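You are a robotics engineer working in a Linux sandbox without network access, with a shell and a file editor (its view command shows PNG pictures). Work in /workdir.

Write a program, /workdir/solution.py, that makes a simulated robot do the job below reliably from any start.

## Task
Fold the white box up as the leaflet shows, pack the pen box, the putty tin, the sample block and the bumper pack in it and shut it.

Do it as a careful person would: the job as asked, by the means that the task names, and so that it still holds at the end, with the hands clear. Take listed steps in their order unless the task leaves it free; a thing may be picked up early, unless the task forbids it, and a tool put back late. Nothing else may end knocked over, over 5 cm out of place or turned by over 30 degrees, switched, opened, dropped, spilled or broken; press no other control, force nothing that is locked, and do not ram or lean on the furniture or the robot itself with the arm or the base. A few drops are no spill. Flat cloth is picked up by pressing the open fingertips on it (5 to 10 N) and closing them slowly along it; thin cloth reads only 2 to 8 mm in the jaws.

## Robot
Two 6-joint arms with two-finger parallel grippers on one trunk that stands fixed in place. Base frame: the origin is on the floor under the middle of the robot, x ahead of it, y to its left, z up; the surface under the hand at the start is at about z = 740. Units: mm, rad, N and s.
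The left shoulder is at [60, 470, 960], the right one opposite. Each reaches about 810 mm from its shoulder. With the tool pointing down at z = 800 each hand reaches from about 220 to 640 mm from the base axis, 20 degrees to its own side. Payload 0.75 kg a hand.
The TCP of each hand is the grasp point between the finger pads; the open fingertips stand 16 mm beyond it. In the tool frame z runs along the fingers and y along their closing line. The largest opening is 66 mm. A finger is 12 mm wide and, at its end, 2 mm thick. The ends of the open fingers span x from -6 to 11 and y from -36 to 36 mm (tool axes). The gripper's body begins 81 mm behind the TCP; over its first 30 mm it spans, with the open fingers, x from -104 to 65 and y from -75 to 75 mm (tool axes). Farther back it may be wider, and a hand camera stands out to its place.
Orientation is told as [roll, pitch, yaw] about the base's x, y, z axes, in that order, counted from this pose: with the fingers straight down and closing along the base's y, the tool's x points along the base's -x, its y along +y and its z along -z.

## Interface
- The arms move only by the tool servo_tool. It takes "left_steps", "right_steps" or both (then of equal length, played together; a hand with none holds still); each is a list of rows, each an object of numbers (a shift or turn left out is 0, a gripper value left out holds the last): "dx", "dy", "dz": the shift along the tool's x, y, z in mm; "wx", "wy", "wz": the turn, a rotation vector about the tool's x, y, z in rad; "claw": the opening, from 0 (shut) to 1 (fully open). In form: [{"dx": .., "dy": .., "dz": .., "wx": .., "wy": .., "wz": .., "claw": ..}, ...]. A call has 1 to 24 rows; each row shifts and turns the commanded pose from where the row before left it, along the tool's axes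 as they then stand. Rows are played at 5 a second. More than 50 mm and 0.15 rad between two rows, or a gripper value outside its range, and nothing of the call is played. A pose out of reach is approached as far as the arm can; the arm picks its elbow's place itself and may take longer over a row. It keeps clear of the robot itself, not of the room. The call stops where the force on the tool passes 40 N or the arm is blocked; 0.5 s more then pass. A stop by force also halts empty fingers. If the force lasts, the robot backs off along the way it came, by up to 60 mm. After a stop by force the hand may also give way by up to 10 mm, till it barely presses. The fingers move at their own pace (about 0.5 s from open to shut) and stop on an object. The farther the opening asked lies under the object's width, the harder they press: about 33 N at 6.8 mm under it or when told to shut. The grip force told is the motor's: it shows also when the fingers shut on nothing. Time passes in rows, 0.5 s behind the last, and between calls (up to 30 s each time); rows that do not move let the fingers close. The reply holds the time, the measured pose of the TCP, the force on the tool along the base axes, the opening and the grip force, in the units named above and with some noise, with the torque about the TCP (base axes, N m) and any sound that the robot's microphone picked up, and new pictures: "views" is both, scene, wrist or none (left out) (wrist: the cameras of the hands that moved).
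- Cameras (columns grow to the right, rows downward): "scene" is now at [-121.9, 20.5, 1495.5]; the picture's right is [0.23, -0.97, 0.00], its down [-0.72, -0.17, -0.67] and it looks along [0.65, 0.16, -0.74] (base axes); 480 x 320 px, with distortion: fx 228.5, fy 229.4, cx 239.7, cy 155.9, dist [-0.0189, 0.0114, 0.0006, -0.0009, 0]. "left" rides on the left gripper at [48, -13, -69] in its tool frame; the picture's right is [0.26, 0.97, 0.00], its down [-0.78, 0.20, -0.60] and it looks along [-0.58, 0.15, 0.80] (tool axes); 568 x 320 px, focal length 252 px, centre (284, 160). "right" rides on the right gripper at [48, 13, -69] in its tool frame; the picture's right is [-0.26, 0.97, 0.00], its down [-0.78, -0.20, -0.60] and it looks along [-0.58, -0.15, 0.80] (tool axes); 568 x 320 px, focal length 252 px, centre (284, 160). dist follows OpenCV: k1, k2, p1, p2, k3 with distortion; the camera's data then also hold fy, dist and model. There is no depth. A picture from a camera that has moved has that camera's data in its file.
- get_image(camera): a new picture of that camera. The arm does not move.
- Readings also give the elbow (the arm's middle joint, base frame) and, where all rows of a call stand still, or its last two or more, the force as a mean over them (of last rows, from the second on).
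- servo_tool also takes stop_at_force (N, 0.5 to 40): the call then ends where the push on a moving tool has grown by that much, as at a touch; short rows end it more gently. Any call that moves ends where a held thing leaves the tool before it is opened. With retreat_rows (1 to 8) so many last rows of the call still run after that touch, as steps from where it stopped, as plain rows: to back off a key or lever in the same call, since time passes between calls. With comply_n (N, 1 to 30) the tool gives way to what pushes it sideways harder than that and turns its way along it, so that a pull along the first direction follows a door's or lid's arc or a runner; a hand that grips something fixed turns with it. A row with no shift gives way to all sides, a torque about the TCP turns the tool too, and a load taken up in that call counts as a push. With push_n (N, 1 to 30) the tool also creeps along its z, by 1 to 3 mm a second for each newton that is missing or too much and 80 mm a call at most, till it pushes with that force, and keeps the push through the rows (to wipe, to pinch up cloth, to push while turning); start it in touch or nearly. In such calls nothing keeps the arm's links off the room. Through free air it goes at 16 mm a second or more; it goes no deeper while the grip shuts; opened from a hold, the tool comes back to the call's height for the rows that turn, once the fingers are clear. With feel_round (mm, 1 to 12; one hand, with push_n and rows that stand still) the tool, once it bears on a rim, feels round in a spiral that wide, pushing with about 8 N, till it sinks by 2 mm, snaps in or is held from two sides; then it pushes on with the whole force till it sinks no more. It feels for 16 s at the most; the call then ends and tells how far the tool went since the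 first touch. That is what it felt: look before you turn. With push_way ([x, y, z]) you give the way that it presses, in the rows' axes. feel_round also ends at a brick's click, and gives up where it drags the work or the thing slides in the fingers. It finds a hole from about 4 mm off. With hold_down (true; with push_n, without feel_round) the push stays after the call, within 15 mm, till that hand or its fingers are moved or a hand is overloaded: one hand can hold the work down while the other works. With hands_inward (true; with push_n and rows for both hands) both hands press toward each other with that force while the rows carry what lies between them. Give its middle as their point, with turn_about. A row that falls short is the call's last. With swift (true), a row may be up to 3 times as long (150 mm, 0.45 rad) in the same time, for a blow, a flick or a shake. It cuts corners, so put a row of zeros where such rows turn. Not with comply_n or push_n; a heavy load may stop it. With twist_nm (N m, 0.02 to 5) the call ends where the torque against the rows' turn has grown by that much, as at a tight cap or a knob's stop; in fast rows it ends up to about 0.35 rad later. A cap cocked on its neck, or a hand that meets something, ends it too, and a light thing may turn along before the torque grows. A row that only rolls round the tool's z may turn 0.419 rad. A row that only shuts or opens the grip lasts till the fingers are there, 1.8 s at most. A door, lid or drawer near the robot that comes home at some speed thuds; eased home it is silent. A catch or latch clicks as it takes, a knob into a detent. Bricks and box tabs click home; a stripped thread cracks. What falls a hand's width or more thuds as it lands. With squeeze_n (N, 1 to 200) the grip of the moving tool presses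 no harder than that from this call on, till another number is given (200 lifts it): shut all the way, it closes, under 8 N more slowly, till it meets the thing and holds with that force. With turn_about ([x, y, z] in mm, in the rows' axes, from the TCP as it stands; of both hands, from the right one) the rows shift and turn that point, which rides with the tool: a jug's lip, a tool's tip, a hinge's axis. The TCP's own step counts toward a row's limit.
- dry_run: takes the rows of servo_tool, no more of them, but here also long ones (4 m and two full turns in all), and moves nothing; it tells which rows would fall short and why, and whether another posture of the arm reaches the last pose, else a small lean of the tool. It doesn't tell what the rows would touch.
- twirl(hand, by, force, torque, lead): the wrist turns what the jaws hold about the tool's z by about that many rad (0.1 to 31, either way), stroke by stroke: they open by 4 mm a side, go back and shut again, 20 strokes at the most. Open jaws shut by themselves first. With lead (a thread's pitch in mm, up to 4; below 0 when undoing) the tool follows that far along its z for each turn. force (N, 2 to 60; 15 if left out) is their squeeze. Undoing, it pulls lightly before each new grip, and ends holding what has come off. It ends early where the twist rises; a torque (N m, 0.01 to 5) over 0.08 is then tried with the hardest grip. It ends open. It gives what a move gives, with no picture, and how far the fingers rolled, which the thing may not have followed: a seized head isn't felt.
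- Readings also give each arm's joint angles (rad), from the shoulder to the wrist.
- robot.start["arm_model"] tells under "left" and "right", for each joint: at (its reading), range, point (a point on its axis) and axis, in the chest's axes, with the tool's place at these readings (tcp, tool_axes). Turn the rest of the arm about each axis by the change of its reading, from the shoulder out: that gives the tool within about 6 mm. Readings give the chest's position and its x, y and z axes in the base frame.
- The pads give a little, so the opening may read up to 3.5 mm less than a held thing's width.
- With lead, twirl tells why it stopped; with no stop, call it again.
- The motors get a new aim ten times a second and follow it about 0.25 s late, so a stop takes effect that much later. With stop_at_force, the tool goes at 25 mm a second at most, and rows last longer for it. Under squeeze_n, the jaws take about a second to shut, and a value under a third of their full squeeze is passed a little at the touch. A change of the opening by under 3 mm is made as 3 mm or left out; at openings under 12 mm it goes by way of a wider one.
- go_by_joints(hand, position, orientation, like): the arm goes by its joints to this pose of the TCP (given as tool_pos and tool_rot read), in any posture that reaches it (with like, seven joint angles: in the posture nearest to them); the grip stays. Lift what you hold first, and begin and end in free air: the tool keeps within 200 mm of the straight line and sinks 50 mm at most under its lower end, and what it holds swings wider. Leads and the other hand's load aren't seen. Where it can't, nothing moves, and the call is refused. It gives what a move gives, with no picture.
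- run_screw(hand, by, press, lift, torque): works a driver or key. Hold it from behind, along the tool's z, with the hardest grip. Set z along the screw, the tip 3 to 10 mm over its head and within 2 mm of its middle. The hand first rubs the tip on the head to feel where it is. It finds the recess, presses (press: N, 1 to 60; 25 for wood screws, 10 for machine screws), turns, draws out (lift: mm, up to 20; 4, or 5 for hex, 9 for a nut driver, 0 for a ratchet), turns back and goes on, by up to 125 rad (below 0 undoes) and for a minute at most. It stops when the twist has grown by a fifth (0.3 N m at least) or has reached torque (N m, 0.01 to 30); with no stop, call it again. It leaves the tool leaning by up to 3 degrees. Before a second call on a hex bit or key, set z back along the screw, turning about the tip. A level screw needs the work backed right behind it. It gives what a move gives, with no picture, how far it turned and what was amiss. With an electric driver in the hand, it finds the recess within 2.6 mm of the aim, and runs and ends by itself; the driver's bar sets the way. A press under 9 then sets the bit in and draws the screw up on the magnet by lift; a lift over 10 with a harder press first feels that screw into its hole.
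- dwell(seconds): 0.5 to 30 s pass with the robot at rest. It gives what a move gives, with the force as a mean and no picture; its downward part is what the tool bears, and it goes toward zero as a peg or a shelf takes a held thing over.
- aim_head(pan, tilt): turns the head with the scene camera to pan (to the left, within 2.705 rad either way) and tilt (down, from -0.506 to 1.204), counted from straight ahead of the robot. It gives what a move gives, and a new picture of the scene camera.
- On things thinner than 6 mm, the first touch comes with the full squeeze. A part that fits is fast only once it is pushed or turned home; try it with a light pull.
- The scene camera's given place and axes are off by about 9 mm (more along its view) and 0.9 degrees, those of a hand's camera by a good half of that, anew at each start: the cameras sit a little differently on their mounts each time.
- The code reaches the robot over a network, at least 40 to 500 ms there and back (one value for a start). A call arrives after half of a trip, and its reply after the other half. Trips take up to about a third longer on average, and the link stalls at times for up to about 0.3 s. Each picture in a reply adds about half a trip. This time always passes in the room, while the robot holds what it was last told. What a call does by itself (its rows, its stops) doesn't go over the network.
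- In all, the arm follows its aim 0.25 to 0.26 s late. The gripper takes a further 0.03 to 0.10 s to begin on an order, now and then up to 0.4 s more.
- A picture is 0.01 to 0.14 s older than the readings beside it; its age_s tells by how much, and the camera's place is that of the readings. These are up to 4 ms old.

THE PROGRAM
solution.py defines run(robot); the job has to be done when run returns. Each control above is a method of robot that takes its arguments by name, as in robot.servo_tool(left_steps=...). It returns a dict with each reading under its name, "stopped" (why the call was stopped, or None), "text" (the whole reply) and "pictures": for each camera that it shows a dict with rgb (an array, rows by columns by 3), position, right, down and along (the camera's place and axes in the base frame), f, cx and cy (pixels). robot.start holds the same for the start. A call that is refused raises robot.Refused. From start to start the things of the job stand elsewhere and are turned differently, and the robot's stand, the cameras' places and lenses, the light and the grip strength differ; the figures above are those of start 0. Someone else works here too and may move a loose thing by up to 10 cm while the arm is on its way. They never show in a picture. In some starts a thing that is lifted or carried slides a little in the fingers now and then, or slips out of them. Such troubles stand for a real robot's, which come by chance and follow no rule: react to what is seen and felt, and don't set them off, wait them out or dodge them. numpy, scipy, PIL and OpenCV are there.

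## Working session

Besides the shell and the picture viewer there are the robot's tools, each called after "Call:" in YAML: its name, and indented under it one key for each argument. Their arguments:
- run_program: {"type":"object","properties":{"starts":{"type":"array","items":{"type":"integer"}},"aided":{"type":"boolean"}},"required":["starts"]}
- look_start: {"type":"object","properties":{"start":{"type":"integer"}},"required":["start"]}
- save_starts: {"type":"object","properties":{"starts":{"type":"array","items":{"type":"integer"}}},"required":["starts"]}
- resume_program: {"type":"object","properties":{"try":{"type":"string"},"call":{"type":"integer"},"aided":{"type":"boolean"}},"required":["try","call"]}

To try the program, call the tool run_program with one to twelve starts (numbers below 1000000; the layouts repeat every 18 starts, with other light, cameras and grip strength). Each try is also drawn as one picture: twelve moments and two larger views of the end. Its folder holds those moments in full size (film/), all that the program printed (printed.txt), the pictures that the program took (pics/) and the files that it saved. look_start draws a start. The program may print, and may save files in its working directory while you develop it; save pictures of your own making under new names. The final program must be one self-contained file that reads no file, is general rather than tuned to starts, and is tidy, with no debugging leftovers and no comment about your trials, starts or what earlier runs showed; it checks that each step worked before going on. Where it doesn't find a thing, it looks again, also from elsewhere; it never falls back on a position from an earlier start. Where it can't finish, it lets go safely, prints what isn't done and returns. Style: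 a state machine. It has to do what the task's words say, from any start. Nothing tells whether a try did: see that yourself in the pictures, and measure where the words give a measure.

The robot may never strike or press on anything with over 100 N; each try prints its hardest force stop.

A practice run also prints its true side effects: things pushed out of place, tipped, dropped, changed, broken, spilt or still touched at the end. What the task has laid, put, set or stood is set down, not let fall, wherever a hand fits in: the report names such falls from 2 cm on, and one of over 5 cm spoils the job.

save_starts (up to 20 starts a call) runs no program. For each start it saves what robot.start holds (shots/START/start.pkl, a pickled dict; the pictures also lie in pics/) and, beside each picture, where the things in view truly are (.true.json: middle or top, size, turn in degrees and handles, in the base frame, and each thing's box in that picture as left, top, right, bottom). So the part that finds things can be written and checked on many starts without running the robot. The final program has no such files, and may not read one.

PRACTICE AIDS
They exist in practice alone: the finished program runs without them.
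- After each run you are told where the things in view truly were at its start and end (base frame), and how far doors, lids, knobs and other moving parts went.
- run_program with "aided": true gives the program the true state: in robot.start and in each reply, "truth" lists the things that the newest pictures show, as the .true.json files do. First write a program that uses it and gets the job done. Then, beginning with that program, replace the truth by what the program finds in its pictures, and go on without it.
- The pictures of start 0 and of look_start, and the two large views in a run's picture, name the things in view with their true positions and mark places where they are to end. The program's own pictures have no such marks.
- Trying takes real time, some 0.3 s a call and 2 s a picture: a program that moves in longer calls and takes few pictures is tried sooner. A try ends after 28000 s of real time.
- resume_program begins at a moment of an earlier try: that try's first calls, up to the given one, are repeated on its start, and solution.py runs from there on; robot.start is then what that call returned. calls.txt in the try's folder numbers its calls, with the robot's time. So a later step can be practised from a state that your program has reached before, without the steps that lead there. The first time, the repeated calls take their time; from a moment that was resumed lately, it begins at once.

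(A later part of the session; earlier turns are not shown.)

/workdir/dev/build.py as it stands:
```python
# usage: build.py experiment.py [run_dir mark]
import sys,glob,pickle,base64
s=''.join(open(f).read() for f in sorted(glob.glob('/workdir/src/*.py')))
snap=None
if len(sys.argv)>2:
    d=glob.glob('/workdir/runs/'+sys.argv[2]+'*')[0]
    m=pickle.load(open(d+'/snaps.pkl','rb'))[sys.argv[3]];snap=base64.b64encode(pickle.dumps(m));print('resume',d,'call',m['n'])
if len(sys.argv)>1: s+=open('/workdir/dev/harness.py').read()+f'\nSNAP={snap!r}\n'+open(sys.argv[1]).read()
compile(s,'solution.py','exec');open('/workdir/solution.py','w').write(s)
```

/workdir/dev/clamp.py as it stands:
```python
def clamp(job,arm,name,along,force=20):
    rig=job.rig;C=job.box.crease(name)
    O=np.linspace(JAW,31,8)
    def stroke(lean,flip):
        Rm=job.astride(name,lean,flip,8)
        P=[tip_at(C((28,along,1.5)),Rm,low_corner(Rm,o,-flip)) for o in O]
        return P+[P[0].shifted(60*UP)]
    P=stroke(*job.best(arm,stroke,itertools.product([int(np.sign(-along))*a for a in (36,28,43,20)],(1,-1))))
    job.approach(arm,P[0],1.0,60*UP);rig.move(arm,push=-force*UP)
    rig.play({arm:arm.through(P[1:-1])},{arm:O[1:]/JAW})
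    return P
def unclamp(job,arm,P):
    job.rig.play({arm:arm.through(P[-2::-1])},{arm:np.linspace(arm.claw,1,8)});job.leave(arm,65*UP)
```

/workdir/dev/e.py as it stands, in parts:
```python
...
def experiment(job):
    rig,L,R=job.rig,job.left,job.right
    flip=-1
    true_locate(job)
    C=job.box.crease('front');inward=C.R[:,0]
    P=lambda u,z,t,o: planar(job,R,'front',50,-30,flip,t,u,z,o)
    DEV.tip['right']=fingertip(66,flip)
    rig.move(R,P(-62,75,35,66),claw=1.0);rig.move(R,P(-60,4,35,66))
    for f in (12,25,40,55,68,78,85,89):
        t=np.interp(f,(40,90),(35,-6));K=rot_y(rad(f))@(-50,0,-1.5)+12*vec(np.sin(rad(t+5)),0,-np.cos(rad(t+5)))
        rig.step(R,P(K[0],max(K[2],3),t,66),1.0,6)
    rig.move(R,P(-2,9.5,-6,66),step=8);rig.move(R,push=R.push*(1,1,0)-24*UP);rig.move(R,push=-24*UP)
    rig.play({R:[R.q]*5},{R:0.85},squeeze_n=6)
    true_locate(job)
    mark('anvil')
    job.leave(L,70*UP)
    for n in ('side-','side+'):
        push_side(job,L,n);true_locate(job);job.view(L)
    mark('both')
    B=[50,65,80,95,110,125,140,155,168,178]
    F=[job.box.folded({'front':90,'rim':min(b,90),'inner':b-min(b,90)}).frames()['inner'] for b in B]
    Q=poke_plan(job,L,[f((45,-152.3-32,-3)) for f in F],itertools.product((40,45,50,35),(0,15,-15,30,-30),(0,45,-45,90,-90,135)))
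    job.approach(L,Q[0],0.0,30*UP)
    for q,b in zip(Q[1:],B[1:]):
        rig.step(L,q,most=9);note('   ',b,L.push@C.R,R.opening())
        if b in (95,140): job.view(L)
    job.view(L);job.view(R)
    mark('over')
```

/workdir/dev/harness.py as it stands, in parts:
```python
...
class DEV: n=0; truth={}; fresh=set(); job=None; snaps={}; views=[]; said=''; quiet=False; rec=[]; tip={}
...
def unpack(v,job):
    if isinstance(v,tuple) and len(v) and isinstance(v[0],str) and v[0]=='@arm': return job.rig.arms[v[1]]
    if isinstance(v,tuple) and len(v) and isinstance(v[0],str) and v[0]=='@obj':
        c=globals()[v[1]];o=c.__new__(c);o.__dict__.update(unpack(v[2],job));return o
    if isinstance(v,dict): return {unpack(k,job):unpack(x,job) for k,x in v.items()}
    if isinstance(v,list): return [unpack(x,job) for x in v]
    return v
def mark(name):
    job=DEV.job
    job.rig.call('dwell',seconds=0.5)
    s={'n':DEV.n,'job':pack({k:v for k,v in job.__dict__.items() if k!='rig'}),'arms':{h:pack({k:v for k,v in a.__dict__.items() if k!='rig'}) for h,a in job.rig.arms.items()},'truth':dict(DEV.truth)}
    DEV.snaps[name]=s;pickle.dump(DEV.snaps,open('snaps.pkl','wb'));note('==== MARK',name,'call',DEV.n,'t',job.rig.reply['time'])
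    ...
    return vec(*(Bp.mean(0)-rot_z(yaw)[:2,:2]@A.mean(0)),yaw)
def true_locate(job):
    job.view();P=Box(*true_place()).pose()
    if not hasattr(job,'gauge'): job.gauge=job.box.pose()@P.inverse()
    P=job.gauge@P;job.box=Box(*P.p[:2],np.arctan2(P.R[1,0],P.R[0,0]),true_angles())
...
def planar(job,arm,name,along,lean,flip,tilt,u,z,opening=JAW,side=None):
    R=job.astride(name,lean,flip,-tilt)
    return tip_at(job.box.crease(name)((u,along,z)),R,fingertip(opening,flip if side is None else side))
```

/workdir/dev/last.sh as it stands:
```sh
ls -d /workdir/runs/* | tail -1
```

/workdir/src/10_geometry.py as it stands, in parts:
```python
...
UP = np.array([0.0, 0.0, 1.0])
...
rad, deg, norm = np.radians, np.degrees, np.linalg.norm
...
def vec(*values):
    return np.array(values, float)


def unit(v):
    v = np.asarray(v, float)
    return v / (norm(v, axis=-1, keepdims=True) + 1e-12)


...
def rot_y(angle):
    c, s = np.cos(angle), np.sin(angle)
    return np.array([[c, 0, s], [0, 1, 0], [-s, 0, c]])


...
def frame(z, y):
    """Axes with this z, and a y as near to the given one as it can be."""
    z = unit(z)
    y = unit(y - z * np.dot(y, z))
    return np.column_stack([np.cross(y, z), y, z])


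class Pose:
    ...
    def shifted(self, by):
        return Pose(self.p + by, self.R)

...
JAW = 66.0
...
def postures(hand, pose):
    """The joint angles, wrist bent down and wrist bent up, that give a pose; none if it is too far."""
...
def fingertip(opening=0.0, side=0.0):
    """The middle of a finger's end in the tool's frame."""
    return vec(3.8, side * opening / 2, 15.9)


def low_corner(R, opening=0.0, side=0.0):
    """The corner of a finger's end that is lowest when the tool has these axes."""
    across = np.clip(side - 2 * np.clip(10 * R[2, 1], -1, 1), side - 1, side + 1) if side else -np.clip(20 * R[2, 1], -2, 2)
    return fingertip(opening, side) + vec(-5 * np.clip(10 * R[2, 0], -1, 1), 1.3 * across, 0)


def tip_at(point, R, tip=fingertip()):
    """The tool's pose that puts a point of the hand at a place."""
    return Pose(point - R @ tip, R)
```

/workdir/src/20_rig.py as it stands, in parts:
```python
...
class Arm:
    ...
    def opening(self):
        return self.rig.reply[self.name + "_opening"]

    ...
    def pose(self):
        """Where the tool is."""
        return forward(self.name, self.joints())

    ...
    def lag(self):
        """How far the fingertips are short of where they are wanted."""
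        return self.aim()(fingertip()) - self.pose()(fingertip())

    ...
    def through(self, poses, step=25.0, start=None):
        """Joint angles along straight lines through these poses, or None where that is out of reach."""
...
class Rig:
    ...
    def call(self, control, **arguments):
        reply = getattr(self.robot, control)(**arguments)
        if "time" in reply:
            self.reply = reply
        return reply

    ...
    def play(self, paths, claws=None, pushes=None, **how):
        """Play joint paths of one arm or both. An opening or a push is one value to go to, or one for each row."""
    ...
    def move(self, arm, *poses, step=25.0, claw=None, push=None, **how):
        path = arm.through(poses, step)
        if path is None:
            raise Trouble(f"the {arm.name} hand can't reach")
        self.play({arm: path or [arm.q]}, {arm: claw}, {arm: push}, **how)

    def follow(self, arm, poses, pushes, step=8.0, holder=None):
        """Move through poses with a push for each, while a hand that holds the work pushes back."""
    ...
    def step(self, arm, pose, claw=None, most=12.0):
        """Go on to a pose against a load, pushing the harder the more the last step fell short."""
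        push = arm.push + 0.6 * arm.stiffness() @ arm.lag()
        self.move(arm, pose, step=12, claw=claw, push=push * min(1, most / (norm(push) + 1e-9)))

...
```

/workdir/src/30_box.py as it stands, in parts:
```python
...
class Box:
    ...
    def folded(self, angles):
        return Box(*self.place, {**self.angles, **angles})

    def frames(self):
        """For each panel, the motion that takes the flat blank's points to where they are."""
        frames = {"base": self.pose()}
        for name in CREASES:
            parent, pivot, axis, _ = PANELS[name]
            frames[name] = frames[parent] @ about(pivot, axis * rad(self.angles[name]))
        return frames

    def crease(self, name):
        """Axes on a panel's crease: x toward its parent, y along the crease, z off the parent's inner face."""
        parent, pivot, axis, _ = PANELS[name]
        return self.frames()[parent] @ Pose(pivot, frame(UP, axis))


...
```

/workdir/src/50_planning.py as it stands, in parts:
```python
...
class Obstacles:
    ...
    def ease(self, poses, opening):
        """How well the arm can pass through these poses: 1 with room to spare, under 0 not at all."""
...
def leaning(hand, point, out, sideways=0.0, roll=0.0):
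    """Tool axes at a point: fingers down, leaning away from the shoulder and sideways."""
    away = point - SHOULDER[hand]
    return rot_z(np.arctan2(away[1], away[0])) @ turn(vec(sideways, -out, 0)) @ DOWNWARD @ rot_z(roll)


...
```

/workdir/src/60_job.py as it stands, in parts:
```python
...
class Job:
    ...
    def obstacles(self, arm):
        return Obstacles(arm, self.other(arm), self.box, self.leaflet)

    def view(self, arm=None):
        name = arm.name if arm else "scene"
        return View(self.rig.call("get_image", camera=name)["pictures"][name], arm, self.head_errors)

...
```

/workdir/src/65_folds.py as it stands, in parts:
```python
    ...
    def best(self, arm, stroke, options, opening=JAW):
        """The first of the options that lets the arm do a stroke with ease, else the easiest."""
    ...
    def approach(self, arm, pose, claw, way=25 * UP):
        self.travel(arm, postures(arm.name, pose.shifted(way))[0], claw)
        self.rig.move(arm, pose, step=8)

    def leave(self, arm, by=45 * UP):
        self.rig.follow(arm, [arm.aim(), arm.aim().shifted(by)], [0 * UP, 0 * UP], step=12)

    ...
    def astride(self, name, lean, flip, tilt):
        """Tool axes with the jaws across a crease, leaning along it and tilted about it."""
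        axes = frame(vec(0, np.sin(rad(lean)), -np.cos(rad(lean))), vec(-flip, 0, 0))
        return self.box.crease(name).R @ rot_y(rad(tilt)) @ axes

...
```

```bash
cd /workdir && cat dev/load.py; cat > dev/off.py <<'EOF'
# offline job from a snapshot: job=offline('064','hem')
import os,sys,glob,pickle
os.chdir('/tmp')
exec(''.join(open(f).read() for f in sorted(glob.glob('/workdir/src/*.py')))+open('/workdir/dev/harness.py').read())
def note(*a): print(*a)
class Fake:
    def __init__(s,r): s.start=r
def offline(run,name):
    d=sorted(glob.glob('/workdir/runs/'+run+'*'))[0]
    s=pickle.load(open(d+'/snaps.pkl','rb'))[name]
    job=Job(Fake(pickle.load(open('/workdir/shots/3/start.pkl','rb'))))
    job.__dict__.update(unpack(s['job'],job))
    for h,a in job.rig.arms.items(): a.__dict__.update(unpack(s['arms'][h],job))
    return job
EOF
cat > /tmp/a.py <<'EOF'
exec(open('/workdir/dev/off.py').read())
job=offline('064','hem');L,R=job.left,job.right
np.set_printoptions(precision=2)
print(R.q)
for flip in (-1,1):
 for along in (50,35,20):
  for lean in (-36,-28,-20,-10,0):
    P=lambda u,z,t,o: planar(job,R,'front',along,lean,flip,t,u,z,o)
    S=[P(-62,75,35,66),P(-60,4,35,66),P(-25,25,25,66),P(-10,35,10,66),P(-2,38,-6,66),P(-2,9,-6,66)]
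    print(flip,along,lean,round(job.obstacles(R).ease(S,66),2),np.array([postures('right',p)[0][4] for p in S]),np.array([postures('right',p)[0][3] for p in S]))
EOF
python3 /tmp/a.py
```

```text
import glob,sys,pickle
sys.path.insert(0,'/workdir/dev')
exec(compile(''.join(open(_f).read() for _f in sorted(glob.glob('/workdir/src/*.py'))),'/workdir/solution.py','exec'))
from plot import panel,grid
np.set_printoptions(precision=1,suppress=True,linewidth=200,legacy='1.25')
class FakeRobot:
    def __init__(s,start): s.start=start
[0.6  0.47 1.68 0.13 0.93 0.5 ]
-1 50 -36 -9.0 [0.34 0.59 0.35 0.46 0.75 0.71] [-2.94 -3.02 -2.3  -1.3  -0.97 -1.03]
-1 50 -28 -9.0 [0.2  0.43 0.14 0.4  0.75 0.71] [ 2.59  2.9  -2.36 -0.87 -0.72 -0.77]
-1 50 -20 -9.0 [0.26 0.35 0.07 0.43 0.81 0.75] [ 1.59  2.32  0.75 -0.4  -0.49 -0.52]
-1 50 -10 0.84 [0.47 0.41 0.33 0.58 0.93 0.87] [ 1.11  1.57  0.71 -0.02 -0.25 -0.27]
-1 50 0 0.67 [0.7  0.59 0.58 0.78 1.08 1.02] [ 0.92  1.16  0.67  0.18 -0.08 -0.08]
-1 35 -36 -9.0 [0.32 0.56 0.32 0.44 0.74 0.7 ] [-3.02 -3.06 -2.33 -1.28 -0.96 -1.02]
-1 35 -28 -9.0 [0.2  0.41 0.11 0.39 0.75 0.71] [ 2.44  2.83 -2.36 -0.82 -0.71 -0.76]
-1 35 -20 -9.0 [0.28 0.34 0.1  0.44 0.82 0.76] [ 1.5   2.21  0.7  -0.37 -0.48 -0.51]
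-1 35 -10 0.78 [0.49 0.43 0.36 0.6  0.95 0.88] [ 1.07  1.49  0.68 -0.01 -0.25 -0.26]
-1 35 0 0.37 [0.72 0.62 0.61 0.81 1.11 1.05] [ 0.9   1.11  0.65  0.18 -0.08 -0.08]
-1 20 -36 -9.0 [0.3  0.53 0.3  0.43 0.73 0.7 ] [-3.1  -3.11 -2.34 -1.26 -0.95 -1.01]
-1 20 -28 -0.03 [0.2  0.39 0.08 0.39 0.76 0.71] [ 2.29  2.75 -2.35 -0.78 -0.7  -0.74]
-1 20 -20 -9.0 [0.29 0.33 0.13 0.46 0.83 0.77] [ 1.42  2.1   0.66 -0.33 -0.47 -0.5 ]
-1 20 -10 0.46 [0.51 0.44 0.39 0.63 0.96 0.91] [ 1.03  1.41  0.65  0.   -0.24 -0.26]
-1 20 0 0.19 [0.75 0.64 0.64 0.84 1.14 1.08] [ 0.87  1.06  0.63  0.18 -0.08 -0.08]
1 50 -36 0.96 [0.36 0.61 0.37 0.46 0.74 0.71] [-2.9  -2.99 -2.31 -1.33 -0.98 -1.04]
1 50 -28 -9.0 [0.21 0.45 0.16 0.39 0.75 0.7 ] [ 2.69  2.94 -2.37 -0.9  -0.73 -0.78]
1 50 -20 -9.0 [0.25 0.36 0.05 0.42 0.8  0.74] [ 1.67  2.38  0.84 -0.42 -0.5  -0.53]
1 50 -10 -9.0 [0.46 0.41 0.31 0.57 0.92 0.85] [ 1.13  1.62  0.72 -0.03 -0.26 -0.27]
1 50 0 -9.0 [0.69 0.58 0.57 0.76 1.07 1.01] [ 0.94  1.18  0.68  0.18 -0.08 -0.08]
1 35 -36 -9.0 [0.34 0.58 0.34 0.45 0.74 0.7 ] [-2.98 -3.04 -2.33 -1.31 -0.97 -1.04]
1 35 -28 -9.0 [0.21 0.43 0.13 0.39 0.75 0.7 ] [ 2.55  2.87 -2.39 -0.86 -0.72 -0.77]
1 35 -20 -9.0 [0.26 0.35 0.08 0.43 0.81 0.75] [ 1.57  2.28  0.76 -0.39 -0.49 -0.52]
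1 35 -10 -9.0 [0.48 0.42 0.34 0.59 0.93 0.87] [ 1.09  1.53  0.7  -0.01 -0.25 -0.26]
1 35 0 -9.0 [0.71 0.6  0.6  0.79 1.1  1.04] [ 0.91  1.13  0.66  0.18 -0.08 -0.08]
1 20 -36 -9.0 [0.32 0.55 0.31 0.43 0.73 0.7 ] [-3.05 -3.08 -2.35 -1.29 -0.97 -1.03]
1 20 -28 -9.0 [0.2  0.4  0.1  0.39 0.75 0.7 ] [ 2.4   2.8  -2.39 -0.81 -0.71 -0.76]
1 20 -20 -9.0 [0.28 0.34 0.11 0.44 0.82 0.76] [ 1.48  2.17  0.7  -0.35 -0.48 -0.51]
1 20 -10 -9.0 [0.5  0.43 0.37 0.61 0.95 0.89] [ 1.06  1.45  0.67 -0.   -0.25 -0.26]
1 20 0 -9.0 [0.74 0.63 0.63 0.82 1.12 1.07] [ 0.89  1.08  0.64  0.18 -0.08 -0.08]
```

```bash
cd /workdir && sed -i "s/planar(job,R,'front',50,-30,flip,t,u,z,o)/planar(job,R,'front',50,np.interp(t,(-6,10,35),(-30,-12,-5)),flip,t,u,z,o)/; s/P(-60,4,35,66)/P(-60,2,35,66)/; s/max(K\[2\],3)/max(K[2],1.5)/" dev/e.py && python3 dev/build.py dev/e.py 064 hem
```

```text
resume /workdir/runs/064_start3 call 154
```

Call:
resume_program:
  try: "064_start3"
  call: 154
  aided: true

```text
start 3: the program ran to its end; ended at 449 s after 53 calls; force stops 1, the hardest at 40 N; side effects: kit box is still touched; kit box front is still touched; kit box inner is still touched; kit box left side is still touched; picture: runs/068_start3/film.png
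truly, at the start (base frame, mm): white box middle [463.0, -21.0, 741.0], turned 3.0 degrees; pen box middle [423.0, 545.0, 750.0], turned 126.0 degrees; white box inside top [463.0, -20.0, 743.0], turned 3.0 degrees; putty tin middle [298.0, 387.0, 750.0], turned 30.0 degrees; sample block middle [692.0, -318.0, 749.0], turned 151.0 degrees; bumper pack middle [443.0, -331.0, 750.0], turned -142.0 degrees; white box left front ear middle [354.0, -150.0, 741.0], turned to -0.0 degrees (shut 90.0, open 0.0); white box left side middle [347.0, -28.0, 741.0], turned to 0.0 degrees (shut 90.0, open 0.0); white box front wall middle [470.0, -142.0, 741.0], turned to -0.0 degrees (shut 90.0, open 0.0); white box wall top middle [471.0, -170.0, 741.0], turned to -0.0 degrees (shut 90.0, open 0.0); white box inner wall middle [473.0, -198.0, 741.0], turned to 0.0 degrees (shut 90.0, open 0.0); white box left lid wing middle [343.0, 213.0, 741.0], turned to 0.0 degrees (shut 90.0, open 0.0); white box left back ear middle [340.0, 93.0, 741.0], turned to 0.0 degrees (shut 90.0, open 0.0); white box lid middle [449.0, 216.0, 741.0], turned to 0.0 degrees (shut 90.0, open 0.0); white box back wall middle [456.0, 100.0, 741.0], turned to -0.0 degrees (shut 90.0, open 0.0); white box right front ear middle [586.0, -137.0, 741.0], turned to -0.0 degrees (shut 90.0, open 0.0)
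truly, at the end (base frame, mm): white box middle [433.0, -55.0, 741.0], turned -2.0 degrees; putty tin middle [298.0, 387.0, 750.0], turned 30.0 degrees; sample block middle [692.0, -318.0, 749.0], turned 151.0 degrees; bumper pack middle [443.0, -331.0, 750.0], turned -142.0 degrees; white box left front ear middle [363.0, -140.0, 770.0], turned to 101.0 degrees (shut 90.0, open 0.0); white box inner wall middle [431.0, -129.0, 798.0], turned to 23.9 degrees (shut 90.0, open 0.0); white box front wall middle [430.0, -155.0, 766.0], turned to 81.3 degrees (shut 90.0, open 0.0); white box right front ear middle [496.0, -150.0, 769.0], turned to 89.4 degrees (shut 90.0, open 0.0); white box wall top middle [430.0, -156.0, 792.0], turned to 64.7 degrees (shut 90.0, open 0.0); white box left side middle [338.0, -51.0, 766.0], turned to 80.7 degrees (shut 90.0, open 0.0); white box right side middle [528.0, -58.0, 766.0], turned to 83.2 degrees (shut 90.0, open 0.0); white box right back ear middle [532.0, 63.0, 766.0], turned to 0.0 degrees (shut 90.0, open 0.0); white box left back ear middle [342.0, 69.0, 766.0], turned to 0.0 degrees (shut 90.0, open 0.0); white box back wall middle [437.0, 67.0, 741.0], turned to 0.0 degrees (shut 90.0, open 0.0); white box lid middle [441.0, 183.0, 741.0], turned to -0.0 degrees (shut 90.0, open 0.0); white box right lid wing middle [547.0, 182.0, 742.0], turned to 0.1 degrees (shut 90.0, open 0.0)
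truly, parts that move: white box left front ear turns from 90 (shut) to 0 (open) degrees: -0 at the start, -0 to 104.4 on the way, 101 at the end; white box left side turns from 90 (shut) to 0 (open) degrees: 0 at the start, 0 to 80.7 on the way, 80.7 at the end; white box front wall turns from 90 (shut) to 0 (open) degrees: -0 at the start, -0 to 91.5 on the way, 81.3 at the end; white box wall top turns from 90 (shut) to 0 (open) degrees: -0 at the start, -0 to 64.7 on the way, 64.7 at the end; white box inner wall turns from 90 (shut) to 0 (open) degrees: 0 at the start, 0 to 30.9 on the way, 23.9 at the end; white box left lid wing turns from 90 (shut) to 0 (open) degrees: 0 at the start, 0 to 0 on the way, 0 at the end; white box left back ear turns from 90 (shut) to 0 (open) degrees: 0 at the start, 0 to 0 on the way, 0 at the end; white box lid turns from 90 (shut) to 0 (open) degrees: 0 at the start, 0 to 0 on the way, -0 at the end
```

```bash
cd /workdir && cat $(dev/last.sh)/log.txt
```

```text
155 get_image   [420 -43 741 y2 t0] s-=64 s+=66 fe-=72 fe+=74 front=15 rim=63
156 R5 [ -50.4 -158.2 74. ] e[-0.6 0.4 -1.2] F[ 3 2 -2] o65.6 g0   
157 R3 [ -48.7 -155.9 3. ] e[1.4 0.6 1. ] F[-1 -2 4] o65.8 g0   [420 -43 741 y2 t0] s-=66 s+=66 fe-=68 fe+=74 front=15 rim=63
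158 R2 [ -48.7 -139.2 0.9] e[ 1.5 -1.3 -0.6] F[-1 -2 1] o65.6 g0   [420 -43 741 y2 t0] s-=68 s+=66 fe-=75 fe+=74 front=15 rim=63
159 R1 [ -52.6 -135.6 7.7] e[-2.5 -0.8 -3. ] F[ 0 -1 -4] o65.8 g0   [420 -43 741 y2 t0] s-=68 s+=66 fe-=72 fe+=74 front=21 rim=63
160 R2 [ -52.2 -130. 18.5] e[-2. -1.9 -3.4] F[ 1 -1 -5] o66.0 g1   [420 -43 741 y2 t0] s-=68 s+=66 fe-=72 fe+=74 front=35 rim=63
161 R5 [ -51.9 -124. 27.2] e[-1.7 -3.1 -2.3] F[-1 -3 -5] o66.0 g1   [420 -43 741 y2 t0] s-=68 s+=66 fe-=72 fe+=74 front=49 rim=63
162 R5 [ -50. -114.4 34.9] e[ 0.2 -1.3 0.5] F[-4 -6 -1] o66.0 g1   [420 -43 741 y2 t0] s-=66 s+=66 fe-=79 fe+=79 front=65 rim=60
163 R5 [ -48.1 -108.2 37.6] e[ 2.1 -1.6 0.9] F[-2 -6 -1] o66.0 g1   [420 -43 741 y2 t0] s-=66 s+=66 fe-=88 fe+=88 front=74 rim=58
164 R4 [ -46.7 -104. 39.5] e[ 3.5 -2.3 1.8] F[-1 -6 1] o66.0 g1   [420 -43 741 y2 t0] s-=66 s+=66 fe-=95 fe+=95 front=81 rim=55
165 R2 [ -46.5 -100.9 39.5] e[ 3.8 -2. 1.5] F[ 0 -8 3] o66.0 g1   [420 -43 741 y2 t0] s-=66 s+=66 fe-=102 fe+=102 front=86 rim=53
166 R4 [-47.6 -97.6 11.9] e[2.6 0.9 2.5] F[-1 -7 3] o66.0 g0   [420 -43 741 y2 t0] s-=67 s+=66 fe-=104 fe+=104 front=88 rim=50
167 R3 [-48.8 -97.3 9.9] e[1.7 1.3 1. ] F[ 2 -4 27] o65.6 g1   [420 -42 741 y2 t0] s-=67 s+=66 fe-=104 fe+=104 front=88 rim=50
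168 R1 [-48.5 -97.9 9.7] e[2.1 0.6 0.8] F[ 1 2 26] o66.0 g1   [420 -42 741 y2 t0] s-=67 s+=66 fe-=103 fe+=103 front=87 rim=50
169 R5 [-48.7 -97.3 9.8] e[2. 1.2 1. ] F[ 2 2 23] o65.2 g5   [420 -42 741 y2 t0] s-=67 s+=66 fe-=104 fe+=104 front=88 rim=50
==== MARK anvil call 171 t 394.0
172 L9 [-6.9 65.3 73.3] e[ 1.6 2.1 -0.7] F[ 0 0 -2] o65.9 g0   [420 -42 741 y2 t0] s-=67 s+=66 fe-=104 fe+=105 front=88 rim=50
best left 1.0 (20, 0, -45)
173 L13 [-120.8 60.9 59.3] e[-0.8 0.9 -0.5] F[ 1 -1 2] o0.0 g20   
174 L4 [-120.1 58.5 34.5] e[-0.2 -1.5 4.6] F[-3 2 6] o0.0 g20   [420 -43 741 y2 t0] s-=67 s+=66 fe-=104 fe+=105 front=88 rim=50
175 L1 [-121.2 59.1 33.1] e[-5.5 -0.9 -0.3] F[-5 6 5] o0.0 g20   
176 L1 [-112.7 58.8 36.3] e[-1.9 -1.2 -0.2] F[-2 1 -2] o0.0 g19   [420 -43 741 y2 t0] s-=76 s+=66 fe-=98 fe+=105 front=88 rim=50
177 L1 [-112.9 58.5 37.1] e[-7.2 -1.5 -1.6] F[-5 2 -1] o0.0 g20   
178 L1 [-112.6 58.9 37.9] e[-12.4 -1.1 -2.5] F[-9 8 4] o0.0 g20   
179 L1 [-111.9 58.4 38.2] e[-17.4 -1.6 -2.9] F[-14 11 6] o0.0 g20   [420 -43 741 y1 t0] s-=77 s+=66 fe-=98 fe+=105 front=88 rim=50
180 L1 [-111.2 58.3 37.8] e[-16.7 -1.7 -3.4] F[-11 10 5] o0.0 g20   
181 L7 [-109.2 58.7 72.1] e[-3.6 -1.3 -1.7] F[ 0 1 -3] o0.0 g20   
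183 get_image   [420 -43 741 y1 t0] s-=77 s+=66 fe-=98 front=88 rim=50
best left 1.0 (20, 0, 90)
184 L22 [121. 60.3 59.4] e[ 0.6 0.3 -0. ] F[-6 6 1] o0.0 g19   [420 -43 741 y1 t0] s-=76 s+=66 fe-=98 front=88 rim=50
185 L4 [126.4 60.5 37.3] e[6. 0.5 7.9] F[0 1 5] o0.0 g20   [420 -43 741 y1 t0] s-=76 s+=60 fe-=98 front=88 rim=50
186 L1 [122.7 60.7 38.9] e[6.7 0.7 5.7] F[ 8 -5 1] o0.0 g20   [420 -43 741 y1 t0] s-=76 s+=64 fe-=98 front=88 rim=50
187 L1 [114.7 60.4 41.3] e[3.6 0.4 5. ] F[ 8 -6 2] o0.0 g20   [420 -43 741 y1 t0] s-=76 s+=74 fe-=98 front=89 rim=50
188 L1 [109.3 60.4 43.7] e[3.5 0.4 5. ] F[ 8 -6 1] o0.0 g19   [420 -43 741 y1 t0] s-=76 s+=81 fe-=98 front=89 rim=50
189 L1 [103.5 60.7 43.6] e[3.2 0.7 3.4] F[ 6 -5 2] o0.0 g20   [420 -43 741 y1 t0] s-=76 s+=87 fe-=99 front=89 rim=50
190 L1 [100.1 61. 44.3] e[5.5 1. 3.1] F[10 -8 0] o0.0 g19   [420 -43 741 y1 t0] s-=76 s+=92 fe-=99 front=89 rim=50
191 L1 [97.6 62.1 45. ] e[3. 2.1 3.8] F[3 0 0] o0.0 g19   [420 -43 741 y2 t0] s-=76 s+=92 fe-=99 front=89 rim=50
192 L7 [108.7 62.6 73.2] e[ 2.8 2.6 -0.5] F[ 0 1 -2] o0.0 g20   [420 -43 741 y2 t0] s-=76 s+=80 fe-=99 front=89 rim=50
194 get_image   [420 -43 741 y2 t0] s-=76 s+=80 front=89 rim=50
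==== MARK both call 195 t 429.6
best left 0.28 (45, -15, -45)
196 L23 [ 45.1 -68. 105.4] e[ 0.1 0.8 -0.9] F[ 5 -6 -2] o0.0 g20   
197 L4 [ 44. -68.6 79.3] e[-1. 0.2 3. ] F[-4 6 6] o0.0 g20   [420 -43 741 y2 t0] s-=76 s+=80 front=88 rim=51 inner=6
198 L2 [ 44.5 -68.5 76.4] e[-0.5 -5.8 8.2] F[-2 0 4] o0.0 g19   [420 -43 741 y2 t0] s-=77 s+=81 front=88 rim=53 inner=8
    65 [-4.4 -2.8 -2.6] 65.0
199 L2 [ 44.2 -64.6 69.2] e[-0.8 -5.7 10.4] F[-1 -1 8] o0.0 g20   [420 -43 741 y2 t0] s-=77 s+=81 front=89 rim=50 inner=18
    80 [-0.8 -1.  -2.9] 64.6
200 L1 [ 45.9 -64.3 65.9] e[ 0.9 -6.7 16.6] F[ 0 -1 14] o0.0 g20   [420 -43 741 y2 t0] s-=78 s+=82 front=92 rim=51 inner=20
    95 [-0.1 -1.  -5. ] 63.6
201 get_image   [420 -43 741 y2 t0] s-=78 s+=82 fe+=99 front=92 rim=52 inner=19
202 L1 [ 45.1 -65.8 61.9] e[ 0.1 -7.1 21. ] F[-10 10 21] o0.0 g20   [420 -43 741 y2 t0] s-=78 s+=82 fe+=96 front=89 rim=54 inner=22
    110 [-1.6 -2.2 -8.6] 64.1
203 L1 [ 46.6 -69.2 61.1] e[ 1.6 -7.3 27.9] F[-14 20 25] o0.0 g21   [421 -44 741 y1 t0] s-=78 s+=82 fe+=91 front=86 rim=56 inner=26
    125 [-3.7 -3.1 -7.6] 66.1
204 L1 [ 48.6 -75.3 58.9] e[ 3.6 -8.4 32.4] F[-16 23 26] o0.0 g21   [425 -48 741 y0 t0] s-=80 s+=83 fe+=89 front=84 rim=58 inner=29
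    140 [-5.1 -3.6 -6.5] 66.1
205 get_image   [425 -48 741 y0 t0] s-=80 s+=83 fe+=88 front=83 rim=58 inner=29
206 L1 [ 51.8 -81.9 58.6] e[ 6.8 -8.4 37.2] F[-16 23 26] o0.0 g22   [428 -51 741 y0 t0] s-=80 s+=83 fe+=88 front=82 rim=60 inner=31
    155 [-5.5 -3.6 -6.2] 66.1
207 L1 [ 54.5 -86.8 59.9] e[ 9.5 -6.6 41.5] F[ 4 -4 2] o0.0 g22 stopped in row 1 (left hand): the force on the tool passed its limit at 40 N (the rea  [433 -55 741 y-2 t0] s-=81 s+=83 fe+=89 front=81 rim=64 inner=25
t recent call last):
  File "solution.py", line 1091, in run
    try: experiment(job)
         ~~~~~~~~~~^^^^^
  File "solution.py", line 1137, in experiment
    rig.step(L,q,most=9);note('   ',b,L.push@C.R,R.opening())
    ~~~~~~~~^^^^^^^^^^^^
  File "solution.py", line 348, in step
    self.move(arm, pose, step=12, claw=claw, push=push * min(1, most / (norm(push) + 1e-9)))
    ~~~~~~~~~^^^^^^^^^^^^^^^^^^^^^^^^^^^^^^^^^^^^^^^^^^^^^^^^^^^^^^^^^^^^^^^^^^^^^^^^^^^^^^^
  File "solution.py", line 328, in move
    self.play({arm: path or [arm.q]}, {arm: claw}, {arm: push}, **how)
    ~~~~~~~~~^^^^^^^^^^^^^^^^^^^^^^^^^^^^^^^^^^^^^^^^^^^^^^^^^^^^^^^^^
  File "solution.py", line 322, in play
    raise Stopped(stopped)
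<run_path>.Stopped: stopped in row 1 (left hand): the force on the tool passed its limit at 40 N (the readings are from after the stop); the commanded pose is now the measured one
```

```bash
cd /workdir
python3 - <<'EOF'
s=open('/workdir/src/10_geometry.py').read()
a=s.index('def low_corner');b=s.index('def tip_at')
s=s[:a]+'''def low_corner(R, opening=0.0, side=0.0, normal=UP):
    """The corner of a finger's end that first meets a face with this normal when the tool has these axes."""
    x, y, _ = normal @ R
    across = np.clip(side - 2 * np.clip(10 * y, -1, 1), side - 1, side + 1) if side else -np.clip(20 * y, -2, 2)
    return fingertip(opening, side) + vec(-5 * np.clip(10 * x, -1, 1), 1.3 * across, 0)


'''+s[b:]
open('/workdir/src/10_geometry.py','w').write(s)
EOF
cat > dev/e.py <<'EOF'
def clamp(job,arm,name,along,force=20,end=28):
    rig=job.rig;C=job.box.crease(name)
    O=np.linspace(JAW,end,8)
    def stroke(lean,flip):
        Rm=job.astride(name,lean,flip,8)
        P=[tip_at(C((28,along,1.5)),Rm,low_corner(Rm,o,-flip)) for o in O]
        return P+[P[0].shifted(60*UP)]
    P=stroke(*job.best(arm,stroke,itertools.product([int(np.sign(-along))*a for a in (36,28,43,20)],(1,-1))))
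    job.approach(arm,P[0],1.0,60*UP);rig.move(arm,push=-force*UP,squeeze_n=200)
    rig.play({arm:arm.through(P[1:-1])},{arm:O[1:]/JAW},{arm:-(force+12)*UP})
    return P
def span(a,na,b,nb,flip,down):
    "finger flip on a, finger -flip on b"
    A,B=a,b
    for _ in range(4):
        y=flip*unit(A-B);o=min(norm(A-B),JAW);Rm=frame(down-y*(down@y),y)
        A=a-na*(na@Rm@(low_corner(Rm,o,flip,na)-fingertip(o,flip)));B=b-nb*(nb@Rm@(low_corner(Rm,o,-flip,nb)-fingertip(o,-flip)))
    return tip_at(B,Rm,fingertip(o,-flip)),o
def roof(job,x,f,b,r,off=0):
    rim=min(b,90);F=job.box.folded({'front':f,'rim':rim,'inner':b-rim}).frames()['inner']
    return F((x,-145.6-r,-1.5-off)),-F.R[:,2]
# f,b,r, side angle, A y
WAY=[(30,63,15,45,-112),(42,63,15,48,-102),(52,63,15,50,-93),(62,63,15,52,-82),(64,63,15,66,-78),(64,63,15,78,-77),(64,63,15,86,-76),(66,63,15,91,-75),(74,63,15,91,-72),(82,63,15,91,-70),(87,64,16,91,-68),(90,68,19,91,-66),(90,76,23,91,-66),(90,84,27,91,-66),(90,92,31,91,-66),(90,100,33,90,-66),(90,110,34,88,-66)]
def corner(job,flip,ty):
    B=job.box.pose();out=[]
    for f,b,r,s,y in WAY:
        S=job.box.folded({'side-':s}).frames()['side-']
        a=S((-91.5-41/np.sin(rad(max(s,60))),y,-1.5))
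        if s<60: a=B((-122,y,41))
        out.append(span(a,-S.R[:,2],*roof(job,-62,f,b,r),flip,B.R@vec(0,np.sin(rad(ty)),-np.cos(rad(ty)))))
    return out
def experiment(job):
    rig,L,R=job.rig,job.left,job.right
    flip=-1;DEV.quiet=True
    true_locate(job)
    C=job.box.crease('front');inward=C.R[:,0]
    P=lambda u,z,t,o: planar(job,R,'front',20,-8,flip,t,u,z,o)
    rig.move(R,P(-62,75,35,66),claw=1.0);rig.move(R,P(-60,2,35,66))
    S=[]
    for f in (12,25,40,55,68,74):
        t=np.interp(f,(40,90),(35,-6));K=rot_y(rad(f))@(-50,0,-1.5)+12*vec(np.sin(rad(t+5)),0,-np.cos(rad(t+5)))
        S.append(P(K[0],max(K[2],1.5),t,66));rig.step(R,S[-1],1.0,6)
    rig.call('dwell',seconds=6);rig.follow(R,[S[3],S[2],S[2].shifted(-12*inward),S[2].shifted(-12*inward+70*UP)],[0*UP]*4,step=14)
    job.leave(L,70*UP);true_locate(job);clamp(job,L,'side+',-50);DEV.quiet=False;true_locate(job)
    mark('ready')
    roll(job)
def roll(job):
    rig,L,R=job.rig,job.left,job.right;B=job.box.pose()
    flip,ty=job.best(R,lambda *o:[p for p,_ in corner(job,*o)],itertools.product((1,-1),(0,10,-10)))
    W=corner(job,flip,ty)
    job.approach(R,W[0][0],W[0][1]/JAW,50*UP)
    for (p,o),w in zip(W[1:],WAY[1:]):
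        DEV.tip['right']=fingertip(o,-flip)
        rig.step(R,p,o/JAW,9);note('     ',w,round(o),R.push@B.R)
    mark('level');job.view(R);job.view()
EOF
cat > /tmp/a.py <<'EOF'
exec(open('/workdir/dev/off.py').read());exec(open('/workdir/dev/e.py').read())
job=offline('064','hem');L,R=job.left,job.right
np.set_printoptions(precision=2)
for flip in (1,-1):
  for ty in (0,10):
    W=corner(job,flip,ty)
    print(flip,ty,job.obstacles(R).ease([p for p,o in W],50))
    if ty==0:
      for p,o in W[::2]: print(round(o),p.R[:,2],postures('right',p)[0])
EOF
python3 /tmp/a.py
```

```text
1 0 0.2769702766013995
66 [ 0. -0. -1.] [ 0.84  0.45  1.88 -0.    0.81 -0.28]
66 [ 0.19 -0.09 -0.98] [ 0.97  0.46  1.86 -0.29  0.82  0.05]
65 [ 0.25 -0.16 -0.95] [ 1.04  0.51  1.77 -0.39  0.91  0.28]
55 [ 0.24 -0.22 -0.94] [ 1.03  0.56  1.69 -0.39  1.    0.43]
49 [ 0.3  -0.25 -0.92] [ 1.07  0.58  1.66 -0.47  1.03  0.47]
42 [ 0.39 -0.21 -0.89] [ 1.11  0.57  1.7  -0.57  0.96  0.39]
37 [ 0.43 -0.11 -0.9 ] [ 1.11  0.53  1.78 -0.63  0.82  0.22]
32 [ 0.28  0.01 -0.96] [ 1.02  0.51  1.79 -0.36  0.71 -0.34]
33 [ 0.06  0.01 -1.  ] [ 0.94  0.57  1.66 -0.05  0.88 -0.72]
1 10 1.0
-1 0 -9.0
66 [ 0. -0. -1.] [ 0.83  0.44  1.91 -0.    0.79  2.86]
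66 [ 0.19 -0.09 -0.98] [ 0.97  0.44  1.89 -0.29  0.8  -3.09]
65 [ 0.25 -0.16 -0.95] [ 1.04  0.49  1.81 -0.4   0.89 -2.85]
55 [ 0.24 -0.22 -0.94] [ 1.03  0.54  1.73 -0.39  0.98 -2.7 ]
49 [ 0.3  -0.25 -0.92] [ 1.07  0.57  1.7  -0.47  1.02 -2.66]
42 [ 0.39 -0.21 -0.89] [ 1.11  0.56  1.74 -0.58  0.95 -2.74]
37 [ 0.43 -0.11 -0.9 ] [ 1.11  0.52  1.82 -0.64  0.81 -2.91]
32 [ 0.28  0.01 -0.96] [ 1.01  0.49  1.82 -0.36  0.7   2.8 ]
33 [ 0.06  0.01 -1.  ] [ 0.92  0.55  1.69 -0.05  0.86  2.41]
-1 10 -9.0
```

```bash
cd /workdir && python3 dev/build.py dev/e.py 064 hem
```

```text
resume /workdir/runs/064_start3 call 154
```

Call:
resume_program:
  try: "064_start3"
  call: 154
  aided: true

```text
start 3: the program ran to its end; ended at 440 s after 41 calls; force stops 0; side effects: kit box is still touched; kit box inner is still touched; kit box right side is still touched; kit box left side is still touched; picture: runs/069_start3/film.png
truly, at the start (base frame, mm): white box middle [463.0, -21.0, 741.0], turned 3.0 degrees; pen box middle [423.0, 545.0, 750.0], turned 126.0 degrees; white box inside top [463.0, -20.0, 743.0], turned 3.0 degrees; putty tin middle [298.0, 387.0, 750.0], turned 30.0 degrees; sample block middle [692.0, -318.0, 749.0], turned 151.0 degrees; bumper pack middle [443.0, -331.0, 750.0], turned -142.0 degrees; white box left front ear middle [354.0, -150.0, 741.0], turned to -0.0 degrees (shut 90.0, open 0.0); white box left side middle [347.0, -28.0, 741.0], turned to 0.0 degrees (shut 90.0, open 0.0); white box front wall middle [470.0, -142.0, 741.0], turned to -0.0 degrees (shut 90.0, open 0.0); white box wall top middle [471.0, -170.0, 741.0], turned to -0.0 degrees (shut 90.0, open 0.0); white box inner wall middle [473.0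, -198.0, 741.0], turned to 0.0 degrees (shut 90.0, open 0.0); white box left lid wing middle [343.0, 213.0, 741.0], turned to 0.0 degrees (shut 90.0, open 0.0); white box left back ear middle [340.0, 93.0, 741.0], turned to 0.0 degrees (shut 90.0, open 0.0); white box lid middle [449.0, 216.0, 741.0], turned to 0.0 degrees (shut 90.0, open 0.0); white box back wall middle [456.0, 100.0, 741.0], turned to -0.0 degrees (shut 90.0, open 0.0); white box right front ear middle [586.0, -137.0, 741.0], turned to -0.0 degrees (shut 90.0, open 0.0)
truly, at the end (base frame, mm): white box middle [419.0, -40.0, 741.0], turned 2.0 degrees; pen box middle [423.0, 545.0, 750.0], turned 126.0 degrees; white box inside top [419.0, -38.0, 743.0], turned 2.0 degrees; putty tin middle [298.0, 387.0, 750.0], turned 30.0 degrees; sample block middle [692.0, -318.0, 749.0], turned 151.0 degrees; bumper pack middle [443.0, -331.0, 750.0], turned -142.0 degrees; white box left front ear middle [362.0, -135.0, 765.0], turned to 89.7 degrees (shut 90.0, open 0.0); white box right side middle [510.0, -36.0, 766.0], turned to 91.8 degrees (shut 90.0, open 0.0); white box right back ear middle [505.0, 85.0, 766.0], turned to 0.0 degrees (shut 90.0, open 0.0); white box left side middle [329.0, -43.0, 766.0], turned to 91.9 degrees (shut 90.0, open 0.0); white box inner wall middle [422.0, -122.0, 789.0], turned to 25.2 degrees (shut 90.0, open 0.0); white box wall top middle [424.0, -150.0, 789.0], turned to 86.5 degrees (shut 90.0, open 0.0); white box front wall middle [423.0, -145.0, 765.0], turned to 70.2 degrees (shut 90.0, open 0.0); white box back wall middle [414.0, 81.0, 741.0], turned to 0.0 degrees (shut 90.0, open 0.0); white box right front ear middle [484.0, -129.0, 765.0], turned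 to 92.8 degrees (shut 90.0, open 0.0); white box left back ear middle [324.0, 77.0, 766.0], turned to 0.0 degrees (shut 90.0, open 0.0)
truly, parts that move: white box left front ear turns from 90 (shut) to 0 (open) degrees: -0 at the start, -0 to 89.7 on the way, 89.7 at the end; white box left side turns from 90 (shut) to 0 (open) degrees: 0 at the start, 0 to 91.9 on the way, 91.9 at the end; white box front wall turns from 90 (shut) to 0 (open) degrees: -0 at the start, -0 to 71.9 on the way, 70.2 at the end; white box wall top turns from 90 (shut) to 0 (open) degrees: -0 at the start, -0 to 98.5 on the way, 86.5 at the end; white box inner wall turns from 90 (shut) to 0 (open) degrees: 0 at the start, 0 to 25.2 on the way, 25.2 at the end; white box left lid wing turns from 90 (shut) to 0 (open) degrees: 0 at the start, 0 to 0 on the way, 0 at the end; white box left back ear turns from 90 (shut) to 0 (open) degrees: 0 at the start, 0 to 0 on the way, 0 at the end; white box lid turns from 90 (shut) to 0 (open) degrees: 0 at the start, 0 to 0 on the way, -0 at the end
```

```bash
cd /workdir && cat $(dev/last.sh)/log.txt
```

```text
best left 1.0 (36, -1)
173 get_image   [420 -41 741 y2 t0] s-=64 s+=91 fe-=71 fe+=88 front=37 rim=58
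==== MARK ready call 174 t 406.9
best right 1.0 (1, 0)
175 R18 [ -92.9 -130.2 88.3] e[-1.6 -1.4 -1.5] F[0 1 1] o65.6 g0   [419 -41 741 y2 t0] s-=64 s+=91 fe-=71 fe+=88 front=37 rim=58
176 R7 [ -91. -128.2 39.3] e[ 0.2 0.5 -0.6] F[0 0 2] o65.6 g0   [419 -41 741 y2 t0] s-=64 s+=91 fe-=71 fe+=88 front=37 rim=61
177 R3 [ -61.2 -134.3 49.8] e[0.8 0.5 0.9] F[-1 0 -2] o65.6 g0   [419 -41 741 y2 t0] s-=64 s+=91 fe-=71 fe+=88 front=42 rim=62
      (42, 63, 15, 48, -102) 66 [-0.5 -0.6  1. ]
178 R2 [ -61.2 -129.3 53.8] e[ 0.9 -3.7 -0.9] F[-1 -5 2] o65.8 g0   [419 -41 741 y2 t0] s-=64 s+=91 fe-=71 fe+=88 front=46 rim=64
      (52, 63, 15, 50, -93) 66 [-0.6 -0.6  0.5]
179 R2 [ -61.6 -118.1 57.7] e[ 0.5 -2.8 -1. ] F[-2 -5 0] o65.8 g0   [419 -41 741 y2 t0] s-=64 s+=91 fe-=75 fe+=88 front=57 rim=66
      (62, 63, 15, 52, -82) 66 [-0.5  0.5  0.4]
180 R3 [ -62.4 -112.7 58.7] e[-0.2 0.2 -0.5] F[-2 -3 1] o64.9 g0   [419 -41 741 y2 t0] s-=69 s+=91 fe-=77 fe+=88 front=59 rim=70
      (64, 63, 15, 66, -78) 65 [-0.3  1.3  0.5]
181 R3 [ -64.7 -111.9 59.3] e[-2.7 0.7 0.5] F[-3 -4 3] o59.2 g1   [419 -40 741 y2 t0] s-=75 s+=91 fe-=78 fe+=88 front=57 rim=73 inner=2
      (64, 63, 15, 78, -77) 59 [-0.5  1.1  1. ]
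182 R2 [ -64.8 -110. 58.7] e[-2.9 2.5 0.1] F[-4 -5 1] o53.9 g0   [419 -40 741 y2 t0] s-=84 s+=91 fe-=83 fe+=88 front=56 rim=80 inner=3
      (64, 63, 15, 86, -76) 55 [ 0.8  1.7 -0.2]
183 R1 [ -63.8 -110. 58.2] e[-1.9 0.2 -0.8] F[-5 -6 2] o51.2 g0   [419 -40 741 y2 t0] s-=90 s+=91 fe-=87 fe+=88 front=55 rim=81 inner=3
      (66, 63, 15, 91, -75) 52 [ 1.5  1.3 -0.4]
184 R2 [ -61.6 -103. 60.3] e[ 0.4 -1.2 -0.2] F[-5 -5 3] o48.6 g1   [419 -40 741 y2 t0] s-=92 s+=91 fe-=89 fe+=88 front=59 rim=81 inner=3
      (74, 63, 15, 91, -72) 49 [ 2.1  1.5 -0.3]
185 R3 [-62.2 -93.1 61.2] e[-0.1 0.2 0.8] F[-1 0 0] o44.0 g2   [419 -40 741 y2 t0] s-=92 s+=91 fe-=89 fe+=89 front=62 rim=87 inner=4
      (82, 63, 15, 91, -70) 45 [ 2.2  1.8 -0.3]
186 R2 [-61.7 -86.3 60.6] e[0.3 0.5 0.6] F[0 1 0] o41.2 g1   [419 -40 741 y2 t0] s-=92 s+=91 fe-=89 fe+=89 front=65 rim=89 inner=4
      (87, 64, 16, 91, -68) 42 [ 2.4  2.  -1. ]
187 R3 [-60.6 -80.6 59.7] e[ 1.5 -0.4 0.4] F[-1 2 0] o41.3 g1   [419 -40 741 y2 t0] s-=92 s+=91 fe-=89 fe+=89 front=67 rim=91 inner=4
      (90, 68, 19, 91, -66) 40 [ 2.3  1.9 -1.3]
188 R3 [-61.2 -73.9 57.7] e[0.8 0.8 0.4] F[ 0 2 -1] o36.6 g1   [419 -40 741 y2 t0] s-=92 s+=92 fe-=89 fe+=89 front=67 rim=95 inner=5
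      (90, 76, 23, 91, -66) 37 [ 1.8  1.8 -1.3]
189 R4 [-61.6 -69.2 54.7] e[0.5 0.8 0.7] F[ 1 3 -2] o33.8 g1   [419 -40 741 y2 t0] s-=91 s+=92 fe-=89 fe+=89 front=67 rim=98 inner=5
      (90, 84, 27, 91, -66) 34 [ 1.3  1.3 -1. ]
190 R4 [-60.7 -66.3 52. ] e[ 1.3 -0.7 2.1] F[-4 -6 6] o31.9 g3   [419 -40 741 y2 t0] s-=91 s+=92 fe-=89 fe+=89 front=67 rim=97 inner=10
      (90, 92, 31, 91, -66) 32 [ 1.1  1.  -1.1]
191 R3 [-59. -65.5 50.7] e[ 3. -1.8 3.7] F[-7 -8 11] o32.2 g3   [419 -40 741 y2 t0] s-=92 s+=92 fe-=89 fe+=90 front=68 rim=92 inner=18
      (90, 100, 33, 90, -66) 32 [ 1.7  2.1 -3.2]
192 R3 [-57.9 -64.7 48.7] e[ 4.1 -1.4 5.8] F[ -8 -11 19] o31.4 g2   [419 -40 741 y2 t0] s-=92 s+=92 fe-=90 fe+=91 front=69 rim=87 inner=25
      (90, 110, 34, 88, -66) 33 [ 2.4  3.9 -6.8]
193 dwell   [419 -40 741 y2 t0] s-=92 s+=92 fe-=90 fe+=93 front=70 rim=86 inner=25
==== MARK level call 193 t 438.4
```

```bash
cd /workdir
cp dev/e.py dev/diag.py
python3 - <<'EOF'
s=open('/workdir/dev/harness.py').read()
s=s.replace("def true_locate(job):\n    job.view();P=","def true_locate(job,look=True):\n    if look: job.view()\n    P=")
open('/workdir/dev/harness.py','w').write(s)
s=open('/workdir/dev/diag.py').read()
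open('/workdir/dev/clamp.py','w').write(s[:s.index('def span')]+'''def unclamp(job,arm,P):
    job.rig.play({arm:arm.through(P[-2::-1])},{arm:np.linspace(arm.claw,1,8)},{arm:-12*UP});job.leave(arm,65*UP)
''')
EOF
cat dev/clamp.py > dev/e.py; cat >> dev/e.py <<'EOF'
def poke_plan(job,arm,points,options,extra=()):
    def stroke(*option):
        Rm=leaning(arm.name,points[0],*rad(option))
        return [tip_at(p,Rm) for p in points]
    return stroke(*job.best(arm,stroke,options,0.0))
def push_side(job,arm,name):
    rig=job.rig;C=job.box.crease(name);along=60 if name=='side-' else -60
    pts=[C((u,along,38)) for u in (-42,-28,-20,-14,-9,-5)]
    P=poke_plan(job,arm,pts,itertools.product((20,30,10,40),(0,15,-15,30,-30),(0,45,-45,90)))
    job.approach(arm,P[0],0.0,30*UP)
    for p in P[1:]: rig.step(arm,p,most=4)
    rig.step(arm,P[-1],most=4);rig.call('dwell',seconds=3)
    rig.follow(arm,[P[2],P[2].shifted(35*UP)],[0*UP]*2,step=5)
def experiment(job):
    rig,L,R=job.rig,job.left,job.right
    flip=-1
    true_locate(job);DEV.quiet=True
    job.leave(L,70*UP);PL=clamp(job,L,'side-',60,end=27);true_locate(job,False);DEV.quiet=False
    C=job.box.crease('front');inward=C.R[:,0]
    P=lambda u,z,t,o: planar(job,R,'front',30,np.interp(t,(-6,10,35),(-22,-10,-8)),flip,t,u,z,o)
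    DEV.tip['right']=fingertip(66,flip)
    rig.move(R,P(-62,75,35,66),claw=1.0);rig.move(R,P(-60,2,35,66))
    for f in (12,25,40,55,68,78,85,89):
        t=np.interp(f,(40,90),(35,-6));K=rot_y(rad(f))@(-50,0,-1.5)+12*vec(np.sin(rad(t+5)),0,-np.cos(rad(t+5)))
        rig.step(R,P(K[0],max(K[2],1.5),t,66),1.0,6)
    rig.move(R,P(-2,9,-6,66),step=8);rig.move(R,push=R.push*(1,1,0)-24*UP)
    rig.play({R:[R.q]*5},{R:0.85},{R:inward-26*UP},squeeze_n=10)
    mark('anvil')
    unclamp(job,L,PL);true_locate(job,False)
    push_side(job,L,'side+');true_locate(job,False)
    mark('both')
    roll(job)
def roll(job):
    rig,L,R=job.rig,job.left,job.right;C=job.box.crease('front')
    B=[50,65,80,95,110,125,140,155,168,178]
    F=[job.box.folded({'front':90,'rim':min(b,90),'inner':b-min(b,90)}).frames()['inner'] for b in B]
    Q=poke_plan(job,L,[f((55,-152.3-30,-4)) for f in F],itertools.product((40,45,50,35),(0,15,-15,30,-30),(0,45,-45,90,-90,135)))
    job.approach(L,Q[0],0.0,30*UP)
    for q,b in zip(Q[1:],B[1:]):
        rig.step(L,q,most=9);note('   ',b,L.push@C.R,R.opening())
        if norm(L.lag())>14: break
    mark('over')
    job.view(L);job.view(R)
EOF
python3 dev/build.py dev/e.py 064 hem
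```

```text
resume /workdir/runs/064_start3 call 154
```

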